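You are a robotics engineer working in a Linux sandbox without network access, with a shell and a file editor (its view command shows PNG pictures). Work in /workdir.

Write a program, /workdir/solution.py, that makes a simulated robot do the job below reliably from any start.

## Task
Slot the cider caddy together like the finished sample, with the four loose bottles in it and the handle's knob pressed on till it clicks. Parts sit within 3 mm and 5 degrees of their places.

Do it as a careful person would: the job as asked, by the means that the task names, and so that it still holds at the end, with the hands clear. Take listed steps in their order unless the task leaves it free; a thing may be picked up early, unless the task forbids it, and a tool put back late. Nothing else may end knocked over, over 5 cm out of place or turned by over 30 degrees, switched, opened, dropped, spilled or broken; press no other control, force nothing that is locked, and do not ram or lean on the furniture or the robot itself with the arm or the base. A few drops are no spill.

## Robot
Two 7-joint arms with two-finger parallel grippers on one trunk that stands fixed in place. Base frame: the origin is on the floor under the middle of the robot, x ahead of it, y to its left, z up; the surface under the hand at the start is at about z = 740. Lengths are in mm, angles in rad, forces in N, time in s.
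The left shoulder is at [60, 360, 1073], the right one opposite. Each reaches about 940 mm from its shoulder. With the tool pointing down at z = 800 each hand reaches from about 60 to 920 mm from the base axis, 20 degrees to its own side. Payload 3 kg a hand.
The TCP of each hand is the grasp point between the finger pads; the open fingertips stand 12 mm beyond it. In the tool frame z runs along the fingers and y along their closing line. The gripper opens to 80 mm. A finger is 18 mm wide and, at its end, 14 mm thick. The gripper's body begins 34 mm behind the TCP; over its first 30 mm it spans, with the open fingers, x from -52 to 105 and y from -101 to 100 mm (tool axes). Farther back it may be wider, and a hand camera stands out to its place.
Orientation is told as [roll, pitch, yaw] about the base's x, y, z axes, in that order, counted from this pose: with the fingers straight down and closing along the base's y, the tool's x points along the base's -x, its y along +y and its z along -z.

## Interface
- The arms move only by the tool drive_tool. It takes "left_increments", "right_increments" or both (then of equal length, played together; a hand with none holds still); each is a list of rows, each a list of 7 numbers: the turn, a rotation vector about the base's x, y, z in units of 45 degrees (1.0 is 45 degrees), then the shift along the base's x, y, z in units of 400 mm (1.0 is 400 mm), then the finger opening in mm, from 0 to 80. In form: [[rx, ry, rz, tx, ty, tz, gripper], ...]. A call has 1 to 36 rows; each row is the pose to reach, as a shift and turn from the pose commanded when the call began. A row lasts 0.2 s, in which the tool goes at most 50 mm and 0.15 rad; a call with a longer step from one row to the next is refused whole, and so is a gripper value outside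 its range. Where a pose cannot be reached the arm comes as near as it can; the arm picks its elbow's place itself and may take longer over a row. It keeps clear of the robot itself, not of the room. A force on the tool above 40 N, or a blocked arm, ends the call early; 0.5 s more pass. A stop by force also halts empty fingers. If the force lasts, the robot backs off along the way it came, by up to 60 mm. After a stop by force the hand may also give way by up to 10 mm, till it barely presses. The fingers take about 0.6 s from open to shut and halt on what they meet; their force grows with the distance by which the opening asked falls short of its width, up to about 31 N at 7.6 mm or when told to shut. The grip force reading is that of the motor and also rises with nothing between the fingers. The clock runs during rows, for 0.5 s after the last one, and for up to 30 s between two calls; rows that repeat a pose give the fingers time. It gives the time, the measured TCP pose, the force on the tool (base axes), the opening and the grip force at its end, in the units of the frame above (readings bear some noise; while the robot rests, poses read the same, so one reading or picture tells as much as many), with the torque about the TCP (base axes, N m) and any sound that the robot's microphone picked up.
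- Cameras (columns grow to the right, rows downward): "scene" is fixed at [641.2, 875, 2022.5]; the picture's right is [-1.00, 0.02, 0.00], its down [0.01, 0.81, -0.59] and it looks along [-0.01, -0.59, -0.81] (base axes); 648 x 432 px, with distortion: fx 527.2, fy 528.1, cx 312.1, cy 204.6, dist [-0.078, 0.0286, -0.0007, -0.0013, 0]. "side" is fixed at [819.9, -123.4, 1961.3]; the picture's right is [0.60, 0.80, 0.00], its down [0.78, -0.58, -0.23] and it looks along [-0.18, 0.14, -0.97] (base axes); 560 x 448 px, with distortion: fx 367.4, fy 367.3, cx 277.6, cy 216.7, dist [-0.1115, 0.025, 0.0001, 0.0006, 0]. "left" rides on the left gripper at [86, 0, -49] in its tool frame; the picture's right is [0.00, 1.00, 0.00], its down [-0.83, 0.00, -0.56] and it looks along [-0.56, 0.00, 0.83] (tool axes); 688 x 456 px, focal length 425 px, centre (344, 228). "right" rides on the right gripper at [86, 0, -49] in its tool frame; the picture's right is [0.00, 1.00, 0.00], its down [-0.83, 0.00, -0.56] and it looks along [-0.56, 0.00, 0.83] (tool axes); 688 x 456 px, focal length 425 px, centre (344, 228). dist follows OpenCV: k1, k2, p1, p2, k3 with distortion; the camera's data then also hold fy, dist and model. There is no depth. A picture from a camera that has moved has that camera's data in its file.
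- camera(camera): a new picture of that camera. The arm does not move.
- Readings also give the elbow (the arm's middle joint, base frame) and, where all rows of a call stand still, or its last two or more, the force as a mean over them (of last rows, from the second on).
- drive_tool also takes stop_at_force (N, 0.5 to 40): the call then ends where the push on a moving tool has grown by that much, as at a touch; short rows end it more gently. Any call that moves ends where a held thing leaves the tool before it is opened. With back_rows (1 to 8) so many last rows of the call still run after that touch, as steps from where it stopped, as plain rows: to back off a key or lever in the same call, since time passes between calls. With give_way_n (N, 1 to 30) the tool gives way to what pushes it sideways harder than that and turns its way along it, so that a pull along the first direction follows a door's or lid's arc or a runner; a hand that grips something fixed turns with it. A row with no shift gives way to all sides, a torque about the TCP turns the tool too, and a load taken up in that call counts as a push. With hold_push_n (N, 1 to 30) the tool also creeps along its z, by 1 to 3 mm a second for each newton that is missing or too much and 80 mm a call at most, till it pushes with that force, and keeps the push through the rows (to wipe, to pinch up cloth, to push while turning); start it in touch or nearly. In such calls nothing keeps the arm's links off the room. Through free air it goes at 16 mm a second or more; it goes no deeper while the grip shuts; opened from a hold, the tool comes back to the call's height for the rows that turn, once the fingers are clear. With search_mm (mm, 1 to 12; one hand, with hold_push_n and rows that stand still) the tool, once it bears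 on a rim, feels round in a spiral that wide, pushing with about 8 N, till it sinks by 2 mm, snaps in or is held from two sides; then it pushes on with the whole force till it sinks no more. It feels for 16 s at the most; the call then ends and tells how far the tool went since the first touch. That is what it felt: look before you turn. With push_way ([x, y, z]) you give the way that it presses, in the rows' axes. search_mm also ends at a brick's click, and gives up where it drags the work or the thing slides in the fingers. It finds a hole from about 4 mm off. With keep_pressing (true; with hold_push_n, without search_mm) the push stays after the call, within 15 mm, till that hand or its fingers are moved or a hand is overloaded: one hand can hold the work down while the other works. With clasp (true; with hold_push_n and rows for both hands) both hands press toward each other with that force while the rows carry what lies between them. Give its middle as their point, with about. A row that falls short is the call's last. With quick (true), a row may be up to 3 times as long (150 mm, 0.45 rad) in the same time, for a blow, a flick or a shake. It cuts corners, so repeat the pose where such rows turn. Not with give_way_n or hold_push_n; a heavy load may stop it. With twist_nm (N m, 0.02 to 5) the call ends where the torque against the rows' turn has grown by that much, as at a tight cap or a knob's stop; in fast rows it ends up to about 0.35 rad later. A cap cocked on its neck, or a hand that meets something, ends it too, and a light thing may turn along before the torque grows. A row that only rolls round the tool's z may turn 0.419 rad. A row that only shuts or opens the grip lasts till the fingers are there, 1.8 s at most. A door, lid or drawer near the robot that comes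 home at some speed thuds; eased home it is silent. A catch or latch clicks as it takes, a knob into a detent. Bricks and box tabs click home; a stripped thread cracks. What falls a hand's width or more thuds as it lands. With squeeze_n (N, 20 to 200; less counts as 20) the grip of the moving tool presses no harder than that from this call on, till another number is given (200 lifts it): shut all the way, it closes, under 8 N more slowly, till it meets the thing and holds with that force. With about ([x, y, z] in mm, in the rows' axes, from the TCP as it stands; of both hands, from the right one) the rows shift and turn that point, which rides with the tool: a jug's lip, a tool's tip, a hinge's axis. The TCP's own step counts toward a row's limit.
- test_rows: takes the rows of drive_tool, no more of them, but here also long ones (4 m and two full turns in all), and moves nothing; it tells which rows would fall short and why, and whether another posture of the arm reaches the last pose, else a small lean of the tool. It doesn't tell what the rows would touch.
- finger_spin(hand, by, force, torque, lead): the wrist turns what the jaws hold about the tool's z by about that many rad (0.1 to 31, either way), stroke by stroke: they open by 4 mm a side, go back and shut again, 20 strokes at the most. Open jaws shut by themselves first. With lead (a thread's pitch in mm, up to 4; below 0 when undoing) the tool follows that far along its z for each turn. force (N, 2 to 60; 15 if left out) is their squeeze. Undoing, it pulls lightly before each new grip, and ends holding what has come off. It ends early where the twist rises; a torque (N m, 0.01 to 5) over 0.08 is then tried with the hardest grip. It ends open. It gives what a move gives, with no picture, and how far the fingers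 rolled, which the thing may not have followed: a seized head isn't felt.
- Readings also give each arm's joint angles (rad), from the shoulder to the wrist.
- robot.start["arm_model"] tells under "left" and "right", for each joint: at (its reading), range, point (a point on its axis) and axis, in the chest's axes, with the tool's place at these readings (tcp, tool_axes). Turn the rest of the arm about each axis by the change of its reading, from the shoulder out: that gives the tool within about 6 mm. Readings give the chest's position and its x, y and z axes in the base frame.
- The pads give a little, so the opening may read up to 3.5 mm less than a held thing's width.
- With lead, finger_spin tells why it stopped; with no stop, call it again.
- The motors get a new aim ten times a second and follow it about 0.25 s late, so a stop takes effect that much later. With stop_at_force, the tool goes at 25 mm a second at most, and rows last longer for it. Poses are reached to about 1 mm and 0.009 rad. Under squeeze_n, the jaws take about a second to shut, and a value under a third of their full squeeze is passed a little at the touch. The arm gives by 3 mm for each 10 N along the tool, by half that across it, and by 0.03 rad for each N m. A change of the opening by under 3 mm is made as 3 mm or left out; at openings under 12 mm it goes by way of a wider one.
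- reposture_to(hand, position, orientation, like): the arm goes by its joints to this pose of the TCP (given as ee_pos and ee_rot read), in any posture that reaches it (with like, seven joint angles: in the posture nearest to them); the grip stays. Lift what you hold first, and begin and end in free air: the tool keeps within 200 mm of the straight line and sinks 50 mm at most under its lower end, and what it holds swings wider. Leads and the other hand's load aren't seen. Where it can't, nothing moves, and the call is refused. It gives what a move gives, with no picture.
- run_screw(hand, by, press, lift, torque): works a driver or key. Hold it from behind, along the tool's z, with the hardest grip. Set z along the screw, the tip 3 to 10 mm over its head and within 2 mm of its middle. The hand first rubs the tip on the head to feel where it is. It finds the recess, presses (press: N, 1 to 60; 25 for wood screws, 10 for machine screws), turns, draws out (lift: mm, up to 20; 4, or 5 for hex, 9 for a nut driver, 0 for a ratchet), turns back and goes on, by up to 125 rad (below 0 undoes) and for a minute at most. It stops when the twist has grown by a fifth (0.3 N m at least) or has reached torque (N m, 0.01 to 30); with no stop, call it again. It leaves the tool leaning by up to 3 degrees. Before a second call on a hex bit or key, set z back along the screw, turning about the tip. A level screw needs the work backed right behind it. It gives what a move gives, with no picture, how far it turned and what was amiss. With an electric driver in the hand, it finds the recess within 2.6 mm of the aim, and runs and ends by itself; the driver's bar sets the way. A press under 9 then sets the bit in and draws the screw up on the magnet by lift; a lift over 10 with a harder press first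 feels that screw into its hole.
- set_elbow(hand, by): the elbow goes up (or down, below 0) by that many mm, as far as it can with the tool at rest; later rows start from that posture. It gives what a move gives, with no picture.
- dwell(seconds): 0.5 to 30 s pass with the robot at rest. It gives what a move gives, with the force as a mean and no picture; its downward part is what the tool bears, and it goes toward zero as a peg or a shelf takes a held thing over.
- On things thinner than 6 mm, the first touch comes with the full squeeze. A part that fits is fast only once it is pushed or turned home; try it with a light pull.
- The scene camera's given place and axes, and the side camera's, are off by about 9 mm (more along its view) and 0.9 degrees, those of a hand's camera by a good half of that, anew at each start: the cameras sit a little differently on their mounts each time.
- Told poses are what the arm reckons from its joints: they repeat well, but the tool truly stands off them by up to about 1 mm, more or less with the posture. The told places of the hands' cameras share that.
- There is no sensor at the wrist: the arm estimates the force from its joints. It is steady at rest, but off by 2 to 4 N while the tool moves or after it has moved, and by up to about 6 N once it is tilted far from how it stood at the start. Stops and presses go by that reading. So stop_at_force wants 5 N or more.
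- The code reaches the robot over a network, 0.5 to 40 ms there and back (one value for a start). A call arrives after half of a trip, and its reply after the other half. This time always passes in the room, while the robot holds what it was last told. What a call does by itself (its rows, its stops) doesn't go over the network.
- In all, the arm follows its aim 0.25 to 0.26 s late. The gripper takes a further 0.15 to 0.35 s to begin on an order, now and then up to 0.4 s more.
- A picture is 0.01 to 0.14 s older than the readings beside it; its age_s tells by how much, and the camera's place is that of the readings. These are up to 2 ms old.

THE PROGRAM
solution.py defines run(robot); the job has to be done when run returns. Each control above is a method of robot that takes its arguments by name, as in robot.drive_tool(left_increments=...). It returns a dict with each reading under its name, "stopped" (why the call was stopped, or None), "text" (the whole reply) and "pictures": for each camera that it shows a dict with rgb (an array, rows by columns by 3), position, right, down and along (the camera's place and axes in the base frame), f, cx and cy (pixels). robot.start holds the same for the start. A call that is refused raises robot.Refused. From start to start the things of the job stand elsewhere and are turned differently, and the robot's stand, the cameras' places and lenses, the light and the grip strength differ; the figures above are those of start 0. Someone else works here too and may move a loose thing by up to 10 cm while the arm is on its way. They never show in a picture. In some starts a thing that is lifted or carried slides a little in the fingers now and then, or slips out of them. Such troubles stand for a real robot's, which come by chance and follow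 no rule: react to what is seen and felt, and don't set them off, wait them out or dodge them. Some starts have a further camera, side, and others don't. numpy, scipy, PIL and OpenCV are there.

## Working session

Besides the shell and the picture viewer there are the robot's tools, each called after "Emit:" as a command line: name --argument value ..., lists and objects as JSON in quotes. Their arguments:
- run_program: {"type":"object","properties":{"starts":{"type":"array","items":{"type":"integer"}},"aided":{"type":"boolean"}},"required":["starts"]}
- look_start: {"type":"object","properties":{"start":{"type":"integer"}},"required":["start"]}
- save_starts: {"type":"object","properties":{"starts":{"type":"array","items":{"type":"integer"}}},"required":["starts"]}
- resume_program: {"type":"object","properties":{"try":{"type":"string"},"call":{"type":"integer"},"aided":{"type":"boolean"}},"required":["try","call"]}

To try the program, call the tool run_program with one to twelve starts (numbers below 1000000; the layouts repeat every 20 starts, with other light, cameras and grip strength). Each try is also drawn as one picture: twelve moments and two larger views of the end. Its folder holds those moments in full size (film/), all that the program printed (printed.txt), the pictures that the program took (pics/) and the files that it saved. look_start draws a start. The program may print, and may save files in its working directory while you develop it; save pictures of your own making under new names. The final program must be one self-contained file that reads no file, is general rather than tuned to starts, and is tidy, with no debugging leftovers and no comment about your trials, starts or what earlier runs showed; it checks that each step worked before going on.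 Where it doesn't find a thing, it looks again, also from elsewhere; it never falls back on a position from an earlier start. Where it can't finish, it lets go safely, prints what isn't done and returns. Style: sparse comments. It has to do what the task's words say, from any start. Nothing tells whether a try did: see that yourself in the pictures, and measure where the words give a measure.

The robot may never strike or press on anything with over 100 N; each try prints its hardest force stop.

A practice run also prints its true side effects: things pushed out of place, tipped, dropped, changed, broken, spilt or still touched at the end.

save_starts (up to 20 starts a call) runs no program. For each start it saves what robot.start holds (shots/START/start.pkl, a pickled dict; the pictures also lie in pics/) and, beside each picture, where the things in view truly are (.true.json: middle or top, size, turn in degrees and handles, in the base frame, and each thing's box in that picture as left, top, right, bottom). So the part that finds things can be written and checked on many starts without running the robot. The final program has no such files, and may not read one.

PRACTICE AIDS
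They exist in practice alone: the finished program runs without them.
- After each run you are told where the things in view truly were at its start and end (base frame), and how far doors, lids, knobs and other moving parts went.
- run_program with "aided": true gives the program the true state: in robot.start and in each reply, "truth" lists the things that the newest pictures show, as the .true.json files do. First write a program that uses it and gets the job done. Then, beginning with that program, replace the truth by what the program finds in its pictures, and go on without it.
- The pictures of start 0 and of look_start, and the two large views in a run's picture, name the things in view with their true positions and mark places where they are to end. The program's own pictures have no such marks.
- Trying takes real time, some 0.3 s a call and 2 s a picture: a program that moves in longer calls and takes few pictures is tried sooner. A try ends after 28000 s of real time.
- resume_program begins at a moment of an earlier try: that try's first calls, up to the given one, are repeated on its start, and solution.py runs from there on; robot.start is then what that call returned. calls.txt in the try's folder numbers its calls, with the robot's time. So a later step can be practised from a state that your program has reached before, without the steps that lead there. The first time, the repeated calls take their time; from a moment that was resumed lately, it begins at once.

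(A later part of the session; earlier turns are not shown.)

```bash
cd /workdir && cat src/a_geometry.py src/b_parts.py src/c0_colour.py
```

```text
"""Slots the cider caddy together with two arms, guided by the hand cameras."""
import itertools
from contextlib import suppress

import cv2
import numpy as np
from scipy import ndimage
from scipy.sparse.csgraph import dijkstra
from scipy.spatial.transform import Rotation

TABLE = 740.0
X, Y, Z = np.eye(3)
DOWN = np.diag([-1.0, 1.0, -1.0])
rad = np.radians
norm = np.linalg.norm


# ---------------------------------------------------------------- poses

def pose(p=(0, 0, 0), R=None):
    T = np.eye(4)
    T[:3, 3] = p
    if R is not None:
        T[:3, :3] = R
    return T


def turn(v):
    return cv2.Rodrigues(np.asarray(v, float))[0]


def turn_of(R):
    return Rotation.from_matrix(R[:3, :3]).as_rotvec()


def spin(axis, degrees):
    return pose(R=turn(axis * rad(degrees)))


def at(x=0.0, y=0.0, z=0.0, yaw=0.0):
    return pose((x, y, z), turn(Z * rad(yaw)))


def inv(T):
    return pose(-T[:3, :3].T @ T[:3, 3], T[:3, :3].T)


def apply(T, points):
    return np.asarray(points, float) @ T[:3, :3].T + T[:3, 3]


def shifted(T, by):
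    return pose(T[:3, 3] + by, T[:3, :3])


def trued(T):
    return pose(T[:3, 3], turn(turn_of(T)))


def nudged(T, step):
    return trued(T @ pose(step[:3], turn(step[3:])))


def step_between(A, B):
    D = inv(A) @ B
    return np.r_[D[:3, 3], turn_of(D)]


def gap(A, B):
    step = step_between(A, B)
    return norm(step[:3]), np.degrees(norm(step[3:]))


def blend(A, B, share):
    R = turn(share * turn_of(B[:3, :3] @ A[:3, :3].T)) @ A[:3, :3]
    return pose(A[:3, 3] + share * (B[:3, 3] - A[:3, 3]), R)


def heading(T):
    return np.degrees(np.arctan2(T[1, 0], T[0, 0]))


def unit(v):
    return v / np.maximum(norm(v, axis=-1, keepdims=True), 1e-9)


def wrap(degrees, period=360):
    return (degrees + period / 2) % period - period / 2


# ---------------------------------------------------------------- solids

class Outline:
    """Signed distance to a polygon with holes, from a raster."""
    CELL, RIM = 0.25, 12.0

    def __init__(self, loops):
        self.low = loops[0].min(0) - self.RIM
        self.high = loops[0].max(0) + self.RIM
        size = ((self.high - self.low) / self.CELL).astype(int) + 2
        solid = np.zeros(size[::-1], np.uint8)
        for k, loop in enumerate(loops):
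            corners = np.round((loop - self.low) / self.CELL * 16).astype(np.int32)
            cv2.fillPoly(solid, [corners], int(k == 0), shift=4)
        outer, inner = (cv2.distanceTransform(m, cv2.DIST_L2, cv2.DIST_MASK_PRECISE) for m in (1 - solid, solid))
        self.field = np.where(solid, 1 - inner, outer) * self.CELL

    def distance(self, u, v):
        cu, cv = np.clip(u, self.low[0], self.high[0]), np.clip(v, self.low[1], self.high[1])
        d = self.field[((cv - self.low[1]) / self.CELL + 0.5).astype(int), ((cu - self.low[0]) / self.CELL + 0.5).astype(int)]
        out = np.hypot(u - cu, v - cv)
        return np.where(out > 0, np.maximum(np.hypot(d, out), out + self.RIM), d)


def oriented(loop, sign):
    loop = np.array(loop, float)
    area = np.sum(loop[:, 0] * np.roll(loop[:, 1], -1) - loop[:, 1] * np.roll(loop[:, 0], -1))
    return loop if area * sign > 0 else loop[::-1]


class Prism:
    """A polygon with holes, drawn out along one axis."""

    def __init__(self, colour, outline, axis, low, high, holes=()):
        self.colour, self.axis, self.low, self.high = colour, axis, low, high
        self.uv = [k for k in range(3) if k != axis]
        loops = [oriented(outline, 1)] + [oriented(h, -1) for h in holes]
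        self.outline = Outline(loops)
        self.edges, self.patches = [], []
        w = np.eye(3)[axis]
        for loop in loops:
            corners = np.zeros((len(loop), 3))
            corners[:, self.uv] = loop
            if loop is loops[0]:
                self.patches += [corners + low * w, corners + high * w]
                self.patches += [np.array([a + low * w, b + low * w, b + high * w, a + high * w])
                                 for a, b in zip(corners, np.roll(corners, -1, 0))]
            side = np.roll(loop, -1, 0) - loop
            normals = np.zeros_like(corners)
            normals[:, self.uv] = unit(side[:, ::-1] * [1, -1])
            for k, (a, b) in enumerate(zip(corners, np.roll(corners, -1, 0))):
                self.edges += [(a + low * w, b + low * w, normals[k], -w), (a + high * w, b + high * w, normals[k], w),
                               (a + low * w, a + high * w, normals[k], normals[k - 1])]

    def distance(self, p):
        flat = self.outline.distance(p[..., self.uv[0]], p[..., self.uv[1]])
        deep = np.abs(p[..., self.axis] - (self.low + self.high) / 2) - (self.high - self.low) / 2
        return np.minimum(np.maximum(flat, deep), 0) + np.hypot(np.maximum(flat, 0), np.maximum(deep, 0))


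class Lathe:
    """A profile of (radius, height) turned about z."""
    SIDES = 32

    def __init__(self, colour, profile):
        self.colour = colour
        profile = np.array(profile, float)
        self.outline = Outline([np.r_[profile, profile[::-1] * [-1, 1]]])
        side = np.diff(profile, axis=0)
        normals = unit(side[:, ::-1] * [1, -1])
        step = 2 * np.pi / self.SIDES

        def round_(q, k):
            return np.array([q[0] * np.cos(k * step), q[0] * np.sin(k * step), q[1]])

        self.edges = []
        self.patches = [np.array([round_(q, k) for k in range(0, self.SIDES, 2)]) for q in profile[1:-1]]
        self.patches += [np.array([round_(q, k) for q in profile] + [round_(q, k + self.SIDES / 2) for q in profile[::-1]])
                         for k in range(0, self.SIDES // 2, 2)]
        for k, j in itertools.product(range(self.SIDES), range(1, len(profile) - 1)):
            self.edges.append((round_(profile[j], k), round_(profile[j], k + 1),
                               round_(normals[j - 1], k + 0.5), round_(normals[j], k + 0.5)))
            if abs(normals[j][0]) > 0.1:
                self.edges.append((round_(profile[j], k), round_(profile[j + 1], k),
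                                   round_(normals[j], k - 0.5), round_(normals[j], k + 0.5)))

    def distance(self, p):
        return self.outline.distance(np.hypot(p[..., 0], p[..., 1]), p[..., 2])


def rectangle(u0, u1, v0, v1):
    return [(u0, v0), (u1, v0), (u1, v1), (u0, v1)]


def circle(u, v, radius):
    return [(u + radius * np.cos(a), v + radius * np.sin(a)) for a in np.arange(24) * np.pi / 12]


def mirrored(half):
    return half + [(-u, v) for u, v in half[::-1]]


def block(colour, x, y, z):
    return Prism(colour, rectangle(*x, *y), 2, *z)


class Shape:
    """Solids that move as one, with points along their edges and over their faces."""

    def __init__(self, name, solids, pitch=3.0, sheen=0.03):
        self.name, self.solids, self.sheen = name, solids, sheen
        self.round = isinstance(solids[0], Lathe)
        patches = [patch for solid in solids for patch in solid.patches]
        self.corners, self.cuts = np.concatenate(patches), np.cumsum([len(patch) for patch in patches])[:-1]
        rows = []
        for solid in solids:
            for a, b, n1, n2 in solid.edges:
                count = max(1, int(norm(b - a) / pitch))
                rows += [np.r_[a + (b - a) * (k + 0.5) / count, unit(b - a), n1, n2, solid.colour] for k in range(count)]
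        rows = np.array(rows)
        self.low, self.high = rows[:, :3].min(0), rows[:, :3].max(0)
        self.middle, self.radius = (self.low + self.high) / 2, norm(self.high - self.low) / 2
        rows = rows[self.distance(rows[:, :3] + 0.5 * unit(rows[:, 6:9] + rows[:, 9:12])) > 0.1]
        self.points, self.tangents, self.n1, self.n2 = (rows[:, k:k + 3] for k in (0, 3, 6, 9))
        self.colours = rows[:, 12].astype(int)
        self.crease = np.sum(self.n1 * self.n2, 1) < 0.8
        self.hull = self.points[np.unique(np.round(self.points / 6), axis=0, return_index=True)[1]]

    def distance(self, p):
        return np.min([solid.distance(p) for solid in self.solids], 0)

    def entry(self, eye, points, short=1.0):
        """Share of the way from the eye to each point at which this shape is met; inf where it is not."""
        way = points - eye
        length = norm(way, axis=1)
        with np.errstate(divide="ignore", invalid="ignore"):
            t0, t1 = (self.low - 0.2 - eye) / way, (self.high + 0.2 - eye) / way
        t = np.maximum(np.minimum(t0, t1).max(1), 0)
        last = np.minimum(np.maximum(t0, t1).min(1), 1 - short / length)
        found = np.full(len(points), np.inf)
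        live = np.flatnonzero(t < last)
        for _ in range(60):
            if not len(live):
                break
            d = self.distance(eye + way[live] * t[live, None])
            met = d < -0.2
            found[live[met]] = t[live[met]]
            t[live] += np.maximum(d + 0.3, 0.8) / length[live]
            live = live[~met & (t[live] < last[live])]
        return found


# ---------------------------------------------------------------- the kit (origins: middle of the foot)

GREY, WOOD, BLUE, GREEN, BROWN, GOLD, BLACK = range(7)
SHOULDER, BOARD_TOP = 65.9, 28.0
END_X, PEG_X, RAIL_Y, RAIL_Z, HOLE_Z, CELL = 72.3, 88.9, 69.2, 50.0, 180.0, 34.8


def make_floor():
    half = [(110, -22), (110, 22), (SHOULDER, 22), (SHOULDER, 64)]
    outline = [(SHOULDER, -64), (SHOULDER, -22)] + half
    holes = [rectangle(s * 78.1, s * 99.6, -6.6, 6.6) for s in (1, -1)]
    solids = [Prism(WOOD, mirrored(outline), 2, 16, BOARD_TOP, holes)]
    for s in (1, -1):
        solids.append(block(WOOD, (s * 42, s * 58), (-60, 60), (0, 16)))
        solids.append(Prism(WOOD, [(s * 110, -22), (s * 116, -18), (s * 116, 18), (s * 110, 22)], 2, 18.5, 25.5))
    return Shape("floor", solids)


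def make_end():
    half = [(88, 0), (88, 100), (76, 100), (73.9, 96), (73.9, 75), (64.7, 75), (64.7, 96), (22.3, 190), (13.3, 202.3)]
    return Shape("end", [Prism(BLUE, mirrored(half), 1, -6, 6, [rectangle(-22.7, 22.7, 15.4, 28.6), circle(0, HOLE_Z, 8.6)])])


def make_rail():
    half = [(65.5, 0), (65.5, 25), (79.1, 25), (79.1, 0), (98, 0), (98, 50)]
    return Shape("rail", [Prism(GREEN, mirrored(half), 1, -4, 4)])


def make_divider(name, flip):
    half = [(63, 0), (63, 60), (7, 60), (4.6, 56), (4.6, 30)]
    return Shape(name, [Prism(WOOD, [(u, 60 - v if flip else v) for u, v in mirrored(half)], 1, -4, 4)])


def make_peg():
    half = [(4, 0), (6, 5), (6, 25), (12.9, 25), (12.9, 52)]
    return Shape("peg", [Prism(BROWN, mirrored(half), 1, -10, 10)], 2.0)


def make_rack():
    walls = [(-75, -59.5), (-50.5, -4.5), (4.5, 48.5), (61.5, 75)]
    return Shape("rack", [block(BROWN, (-50, 50), (-75, 75), (0, 8))] + [block(BROWN, (-50, 50), w, (8, 28)) for w in walls])


def make_rest():
    posts = [block(WOOD, (x - 6, x + 6), (s * 8.8, s * 22), (5, 25)) for x in (-55, 55) for s in (1, -1)]
    return Shape("rest", [block(WOOD, (-70, 70), (-22, 22), (0, 5))] + posts)


FLOOR, END, RAIL, PEG, RACK, REST = make_floor(), make_end(), make_rail(), make_peg(), make_rack(), make_rest()
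LOWER, UPPER = make_divider("lower divider", False), make_divider("upper divider", True)
HOLDER = Shape("holder", [Prism(WOOD, rectangle(-60, 60, -25, 25), 2, 0, 30,
                                [rectangle(x - 11, x + 11, -6.6, 6.6) for x in (-30, 30)])])
KNOB = Shape("knob", [Lathe(BROWN, [(0, 0), (14, 0), (14, 18), (11, 21), (0, 21)])], 2.0)
HANDLE = Shape("handle", [Lathe(BROWN, [(0, 0), (11, 0), (14, 3), (14, 15.8), (0, 15.8)]),
                          Lathe(WOOD, [(0, 15.8), (8, 15.8), (8, 182), (5, 187), (0, 187)])], 2.5)
BOTTLE = Shape("bottle", [Lathe(BROWN, [(0, 0), (23.5, 0), (25.5, 3), (25.5, 72), (22.3, 84), (15.3, 98), (12.3, 110), (12, 126), (0, 126)]),
                          Lathe(GOLD, [(0, 126), (14, 126), (13.5, 132), (0, 132)])], sheen=0.25)

# The gripper, in the tool frame. A finger's pad lies at y = 0; BLIND is the room it may hide from the hand's camera.
FINGER = Shape("finger", [Prism(BLACK, [(0, 12), (14, 12), (14, -4), (24, -24), (24, -36), (9, -36), (8, -5), (0, -4)], 0, -9.5, 9.5)])
BLIND = Shape("blind", [Prism(BLACK, [(-1, 13.5), (16, 13.5), (17, -4), (27, -24), (27, -40), (-1, -40)], 0, -11, 11)])
PALM = Shape("palm", [
    Prism(GREY, mirrored([(93, -34), (101, -44), (101, -112)]), 0, -21, 21),
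    Prism(GREY, circle(0, 0, 47)[::2], 2, -250, -98), block(GREY, (-60, 30), (-92, 92), (-150, -108)),
    block(BLACK, (-52, -21), (-15, 15), (-85, -44)),
    Prism(BLACK, [(21, -88), (68, -66), (68, -54), (88, -40), (112, -68), (92, -88), (21, -104)], 1, -18, 18)])
PAD = 4.0
LENS = pose((86, 0, -48), turn([0, 0, np.pi / 2]) @ turn([-rad(34.2), 0, 0]))


def ramp(x, zero, one):
    return np.clip((x - zero) / (one - zero), 0, 1)


def classify(rgb):
    """For each pixel how well it suits each colour of the kit, with the table taken as grey."""
    logs = np.log(rgb + 6)
    red, blue, light = logs[..., 0] - logs[..., 1], logs[..., 2] - logs[..., 1], logs[..., 1]
    white = np.array([0.03, -0.11, 5.0])
    for spread_ in (0.12, 0.06):
        table = (np.hypot(red - white[0], blue - white[1]) < spread_) & (light > 4.1) & (light < 5.5)
        if table.mean() > 0.03:
            white = np.array([np.median(c[table][::7]) for c in (red, blue, light)], np.float32)
    cast = ramp(light, 5.58, 5.35)
    red, blue, light = red - white[0] * cast, blue - white[1] * cast, light - white[2]
    chroma, hue = np.hypot(red, blue), np.degrees(np.arctan2(blue, red))
    out = np.zeros(rgb.shape[:2] + (6,), np.float32)
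    out[..., GREY] = ramp(chroma, 0.19, 0.11) * ramp(light, -1.1, -0.6)
    out[..., WOOD] = ramp(chroma, 0.12, 0.2) * ramp(hue, -82, -74) * ramp(hue, -38, -48) * ramp(light, -1.7, -0.9)
    out[..., BLUE] = ramp(0.55 * blue - 0.8 * red, 0.12, 0.25)
    out[..., GREEN] = ramp(chroma, 0.2, 0.35) * ramp(hue, -135, -120) * ramp(hue, -82, -89)
    out[..., BROWN] = ramp(red, 0.06, 0.18) * np.maximum(ramp(hue, -72, -60) * ramp(light, -0.4, -0.85), ramp(hue, -48, -40))
    out[..., GOLD] = ramp(chroma, 0.14, 0.25) * ramp(hue, -100, -92) * ramp(hue, -66, -74)
    return out
```

```bash
cd /workdir && cat src/c_vision.py src/d_search.py
```

```text
# ---------------------------------------------------------------- seeing

class Thing:
    def __init__(self, shape, T):
        self.shape, self.T = shape, T

    @property
    def name(self):
        return self.shape.name

    @property
    def p(self):
        return self.T[:3, 3]

    @property
    def middle(self):
        return apply(self.T, self.shape.middle)

    def distance(self, points):
        return self.shape.distance(apply(inv(self.T), points))


def fingers(shape, tool, width):
    return [Thing(shape, tool @ at(yaw=yaw) @ at(y=width / 2)) for yaw in (0, 180)]


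class Mount:
    """How a camera truly sits against its told place."""

    def __init__(self):
        self.T = np.eye(4)


class Eye:
    """A hand's camera with the tool at some pose; hands are the parts of the robot that it may see."""

    def __init__(self, tool, mount, hands):
        self.told, self.mount, self.slack, self.hands = tool @ LENS, mount, np.eye(4), hands
        self.f, self.centre, self.size = np.array([425.0, 425.0]), np.array([343.5, 227.5]), np.array([688, 456])

    @property
    def T(self):
        return self.told @ self.mount.T @ self.slack

    def project(self, points):
        q = apply(inv(self.T), points)
        return q[..., :2] / np.maximum(q[..., 2:], 1.0) * self.f + self.centre

    def rays(self, pixels):
        flat = (np.asarray(pixels, float) - self.centre) / self.f
        return np.concatenate([flat, np.ones_like(flat[..., :1])], -1) @ self.T[:3, :3].T

    def inside(self, pixels, rim=2):
        return np.all((pixels > rim) & (pixels < self.size - 1 - rim), -1)

    def faces(self, thing):
        q = apply(inv(self.T), thing.middle)
        return np.all(np.abs(q[:2]) < (q[2] + 2 * thing.shape.radius) * self.size / 2 / self.f + thing.shape.radius)

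    def cover(self, things, grow=0):
        """The pixels that these things take up."""
        mask = np.zeros(self.size[::-1], np.uint8)
        for thing in things:
            corners = apply(thing.T, thing.shape.corners)
            pixels = self.project(corners)
            if ((corners - self.T[:3, 3]) @ self.T[:3, 2]).min() > 10 and self.inside(pixels, -100).any():
                for patch in np.split(np.round(pixels).astype(np.int32), thing.shape.cuts):
                    cv2.fillPoly(mask, [patch], 1)
        return cv2.dilate(mask, np.ones((2 * grow + 1, 2 * grow + 1), np.uint8)) > 0

    def first(self, points, things, short=1.0):
        """For each point the index of the nearest thing in front of it, or -1."""
        eye = self.T[:3, 3]
        best, index = np.full(len(points), np.inf), np.full(len(points), -1)
        length = norm(points - eye, axis=1)
        ways = (points - eye) / length[:, None]
        for k, thing in enumerate(things):
            to = thing.middle - eye
            near = np.flatnonzero((norm(np.cross(ways, to), axis=1) < thing.shape.radius) & (ways @ to - thing.shape.radius < length))
            if len(near):
                back = inv(thing.T)
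                t = thing.shape.entry(apply(back, eye), apply(back, points[near]), short)
                closer = t < best[near]
                best[near[closer]], index[near[closer]] = t[closer], k
        return index


class View(Eye):
    def __init__(self, picture, tool, mount, hands):
        axes = Rotation.from_matrix(np.array([picture["right"], picture["down"], picture["along"]]).T).as_matrix()
        super().__init__(pose(tool[:3, 3], axes @ LENS[:3, :3].T), mount, hands)
        self.smooth = cv2.GaussianBlur(picture["rgb"].astype(np.float32), (0, 0), 0.6)
        self.classes = classify(self.smooth)
        self.f = np.array([picture["f"], picture.get("fy", picture["f"])])
        self.centre = np.array([picture["cx"], picture["cy"]]) - 0.5
        self.size = np.array(self.smooth.shape[1::-1])


def sample(image, pixels):
    flat = pixels.reshape(-1, 2).astype(np.float32)
    padded = np.resize(flat, (-(-len(flat) // 256), 256, 2))
    layers = [cv2.remap(np.ascontiguousarray(image[..., k:k + 4]), padded, None, cv2.INTER_LINEAR,
                        borderMode=cv2.BORDER_REPLICATE).reshape(padded.size // 2, -1) for k in range(0, image.shape[2], 4)]
    return np.hstack(layers)[:len(flat)].reshape(*pixels.shape[:-1], -1)


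class Edges:
    """The edge points of a thing that a view should show, and where the picture has them."""

    def __init__(self, view, thing, others, reach):
        shape, self.view, self.thing = thing.shape, view, thing
        eye = apply(inv(thing.T), view.T[:3, 3])
        ways = unit(eye - shape.points)
        face1, face2 = np.sum(ways * shape.n1, 1), np.sum(ways * shape.n2, 1)
        rim = (face1 > 0) != (face2 > 0)
        world = apply(thing.T, shape.points)
        pixels = view.project(world)
        ahead = (world - view.T[:3, 3]) @ view.T[:3, 2] > 30
        index = np.flatnonzero((rim | (shape.crease & (np.minimum(face1, face2) > 0.1))) & ahead & view.inside(pixels, 4))
        if len(index):
            lifted = shape.points[index] + 0.4 * unit(shape.n1[index] + shape.n2[index])
            index = index[view.first(apply(thing.T, lifted), [thing] + others + view.hands) < 0]
        along = view.project(apply(thing.T, shape.points[index] + 0.5 * shape.tangents[index])) - pixels[index]
        keep = norm(along, axis=1) > 0.1
        index, along = index[keep], unit(along[keep])
        self.index, self.points, self.count = index, shape.points[index], len(index)
        self.rim = rim[index]
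        if not self.count:
            self.normals, self.targets, self.weights = np.zeros((0, 2)), np.zeros((0, 2)), np.zeros(0)
            return
        pixels, normals = pixels[index], along[:, ::-1] * [1, -1]
        outward = view.project(apply(thing.T, self.points + 0.5 * (shape.n1 + shape.n2)[index])) - pixels
        normals *= np.where(np.sum(outward * normals, 1) < 0, -1, 1)[:, None]
        self.normals = normals
        self.match(pixels, along, shape.colours[index], reach)

    def match(self, pixels, along, colours, reach):
        offsets = np.arange(-reach - 3, reach + 3.1, 0.5)
        line = pixels[:, None] + offsets[:, None] * self.normals[:, None]
        profile = np.mean([sample(self.view.smooth, line + k * along[:, None]) for k in (-1.5, 0, 1.5)], 0)
        rows = np.arange(self.count)
        own = sample(self.view.classes, line)[rows, :, colours]
        slope = norm(profile[:, 2:] - profile[:, :-2], axis=2)
        level = np.sqrt(profile[:, 6:-6].mean(2) / 128 + 0.15)
        left, here, right = slope[:, 4:-6], slope[:, 5:-5], slope[:, 6:-4]
        inner, outer = np.maximum(own[:, 1:-11], own[:, 3:-9]), own[:, 11:-1]
        likely = np.where(self.rim[:, None], (self.thing.shape.sheen + inner) * (1.3 - outer), 0.03 + np.minimum(inner, outer))
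        strength = np.minimum(here / level, 25) * likely * ((here >= left) & (here > right))
        offsets = offsets[6:-6]
        pick = np.argmax(strength * np.exp(-0.5 * (offsets / (0.7 * reach)) ** 2), 1)
        a, b, c = left[rows, pick], here[rows, pick], right[rows, pick]
        offset = offsets[pick] + 0.25 * np.clip((a - c) / np.minimum(a - 2 * b + c, -1e-6), -1, 1)
        self.targets = pixels + offset[:, None] * self.normals
        self.weights = np.clip((strength[rows, pick] - 2.0) / 8, 0, 1) * np.where(self.rim, 1.0, 0.5)

    def residuals(self):
        return np.sum((self.view.project(apply(self.thing.T, self.points)) - self.targets) * self.normals, 1)

    def slopes(self):
        """How the residuals change with a step of the thing and with a step of the camera."""
        to_camera = inv(self.view.T) @ self.thing.T
        q = apply(to_camera, self.points)
        n = self.normals * self.view.f
        g = np.c_[n, -np.sum(n * q[:, :2], 1) / q[:, 2]] / q[:, 2:]
        local = g @ to_camera[:3, :3]
        return np.c_[local, np.cross(self.points, local)], -np.c_[g, np.cross(q, g)]


def spread(shift, tilt=None, z=None, yaw=None):
    degrees = [tilt, tilt, tilt if yaw is None else yaw]
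    return np.r_[shift, shift, shift if z is None else z, rad(degrees)]


def carried(A):
    """Turns a small step of a frame into the step of a frame that stands at A in it."""
    R = A[:3, :3].T
    return np.block([[R, -R @ np.cross(np.eye(3), A[:3, 3])], [np.zeros((3, 3)), R]])


def fit(free, views, others=(), reaches=(8, 5, 3, 2), groups=(), mounts=(), slack=None):
    """Moves the things in free (thing: spread of its pose) till their edges lie on those of the views.

    A group (things, frame, spread) also moves as one; slack (view: spread) lets single pictures shift.
    Returns for each thing the share of its outline that was found and the number of outline points.
    """
    spreads = {**free, **{mount: spread(6, 0.6, 9) for mount in mounts}, **(slack or {}), **{k: g[2] for k, g in enumerate(groups)}}
    for view in slack or ():
        view.slack = np.eye(4)
    place = {owner: slice(6 * k, 6 * k + 6) for k, owner in enumerate(spreads)}
    stiffness = np.concatenate(list(spreads.values())) ** -2.0
    total = np.zeros(len(stiffness))
    links = {thing: [(thing, np.eye(6))] + [(k, carried(inv(frame) @ thing.T))
                                            for k, (members, frame, _) in enumerate(groups) if thing in members] for thing in free}
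    scene = list(free) + [o for o in others if o not in free]
    for reach in reaches:
        sets = [Edges(view, thing, [o for o in scene if o is not thing], reach) for view in views for thing in free if view.faces(thing)]
        sets = [e for e in sets if e.count]
        for scale in (0.5 * reach, 0.3 * reach, max(0.15 * reach, 0.5)):
            H, b = np.diag(stiffness), stiffness * total
            for e in sets:
                r = e.residuals()
                w = e.weights / (1 + (r / scale) ** 2) ** 2 / max(scale, 1.0) ** 2 * min(1.0, 100 / e.count)
                by_thing, by_camera = e.slopes()
                parts = [(place[owner], by_thing @ A) for owner, A in links[e.thing]]
                parts += [(place[owner], by_camera) for owner in (e.view.mount, e.view) if owner in place]
                for i, Ji in parts:
                    b[i] += Ji.T @ (w * r)
                    for j, Jj in parts:
                        H[i, j] += Ji.T @ (w[:, None] * Jj)
            step = -np.linalg.solve(H, b)
            total += step
            for k, (members, frame, _) in enumerate(groups):
                change = nudged(frame, step[place[k]]) @ inv(frame)
                for thing in members:
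                    thing.T = trued(change @ thing.T)
            for owner in (*free, *mounts):
                owner.T = nudged(owner.T, step[place[owner]])
            for view in slack or ():
                view.slack = nudged(view.slack, step[place[view]])
    quality = {}
    for thing in free:
        found = [((np.abs(e.residuals()) < 1.2) & (e.weights > 0.1))[e.rim] for e in sets if e.thing is thing]
        found = np.concatenate(found) if found else np.zeros(0)
        quality[thing] = (found.mean() if len(found) else 0.0, len(found))
    return quality


# ---------------------------------------------------------------- searching

ROOM = (370, 1120), (-680, 680)
RESTING = spread(15, 0.3, 0.5, 8)


class Template:
    """Points in and round some parts (shape, pose) as they rest, sorted by height and colour."""

    def __init__(self, parts, period=180, lowest=2.0, play=spread(0.01, 0.01)):
        self.parts, self.period, self.play = parts, period, play
        things = [Thing(shape, T) for shape, T in parts]
        points = np.concatenate([apply(t.T, t.shape.hull) for t in things])
        low, high = points.min(0), points.max(0)
        self.reach = norm(points[:, :2], axis=1).max() + 15
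        self.layers = []
        random = np.random.default_rng(0)
        foot = max(low[2] + 2, lowest)
        for z in np.linspace(foot, high[2] - 2.5, int(np.clip((high[2] - foot) / 6, 2, 7))):
            grid = np.stack(np.meshgrid(*(np.arange(low[k] - 12, high[k] + 12, 1.5) for k in (0, 1)), [z]), -1).reshape(-1, 3)
            solids = [(solid.colour, solid.distance(apply(inv(t.T), grid))) for t in things for solid in t.shape.solids]
            nearest = np.min([d for _, d in solids], 0)
            for colour in {c for c, _ in solids}:
                own = np.min([d for c, d in solids if c == colour], 0)
                inner, outer = grid[(own < -1) & (own > -14), :2], grid[(own < 11) & (nearest > 5), :2]
                if len(inner) > 8:
                    self.layers.append((z, colour, *(random.permutation(p)[:40] for p in (inner, outer))))


def standing(shape):
    return Template([(shape, at())], 0 if shape.round else 180, {BOTTLE: 80, PEG: 20, FLOOR: 20}.get(shape, 6))


def unexplained(views, known):
    return [{None: (~view.cover(list(known) + view.hands, 2)).astype(np.float32)} for view in views]


def evidence(views, known, z, colour, xs, ys):
    """How much the views agree that this colour lies at each cell of a level plane."""
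    plane = np.array([[xs[1] - xs[0], 0, xs[0]], [0, ys[1] - ys[0], ys[0]], [0, 0, z], [0, 0, 1]])
    sums = np.zeros((len(ys), len(xs), 2), np.float32)
    for view, free in zip(views, known):
        K = np.array([[view.f[0], 0, view.centre[0]], [0, view.f[1], view.centre[1]], [0, 0, 1]])
        H = K @ (inv(view.T) @ plane)[:3]
        if colour not in free:
            free[colour] = cv2.merge([(view.classes[..., colour] - view.classes[..., GREY]) * free[None], free[None]])
        ahead = H[2, 0] * np.arange(len(xs)) + H[2, 1] * np.arange(len(ys))[:, None] + H[2, 2] > 30
        sums += ahead[..., None] * cv2.warpPerspective(free[colour], H, (len(xs), len(ys)), flags=cv2.INTER_LINEAR | cv2.WARP_INVERSE_MAP)
    return sums[..., 0] / (sums[..., 1] + 0.5)


def search(template, views, known, area=ROOM, count=4, cell=3.0):
    """The likeliest places (score, pose on the table) of a template, leaving out what the known things explain."""
    rim = int(template.reach / cell) + 1
    xs, ys = (np.arange(low - rim * cell, high + rim * cell, cell) for low, high in area)
    free = unexplained(views, known)
    maps = [evidence(views, free, TABLE + z, colour, xs, ys) for z, colour, _, _ in template.layers]
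    rows, columns = len(ys) - 2 * rim, len(xs) - 2 * rim
    best, best_yaw = np.full((rows, columns), -9, np.float32), np.zeros((rows, columns))
    for yaw in np.arange(0, template.period or 1, np.clip(500 / template.reach, 4, 15)):
        R, score = at(yaw=yaw)[:2, :2], np.zeros((rows, columns), np.float32)
        for layer, (_, _, inner, outer) in zip(maps, template.layers):
            for points, weight in ((inner, 1.0), (outer, -0.4)):
                part = np.zeros_like(score)
                for i, j in np.round(points @ R.T / cell).astype(int) + rim:
                    part += layer[j:j + rows, i:i + columns]
                score += part * np.float32(weight / max(len(points), 1) / len(maps))
        best_yaw[score > best] = yaw
        best = np.maximum(best, score)
    peaks = np.argwhere((best == ndimage.maximum_filter(best, 11)) & (best > 0.1))
    peaks = sorted(peaks, key=lambda cell_: -best[tuple(cell_)])[:count]
    return [(best[j, i], at(xs[i + rim], ys[j + rim], TABLE, best_yaw[j, i])) for j, i in peaks]


def table_outline(views, known):
    """The table top as a convex polygon."""
    xs, ys = np.arange(300, 1300, 4.0), np.arange(-800, 800, 4.0)
    grey = evidence(views, unexplained(views, known), TABLE, GOLD, xs, ys) < -0.45
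    labels, _ = ndimage.label(ndimage.binary_opening(grey, iterations=4))
    rows, columns = np.nonzero(labels == np.argmax(np.bincount(labels.ravel())[1:]) + 1)
    return cv2.convexHull(np.c_[xs[columns], ys[rows]].astype(np.float32))[:, 0]
```

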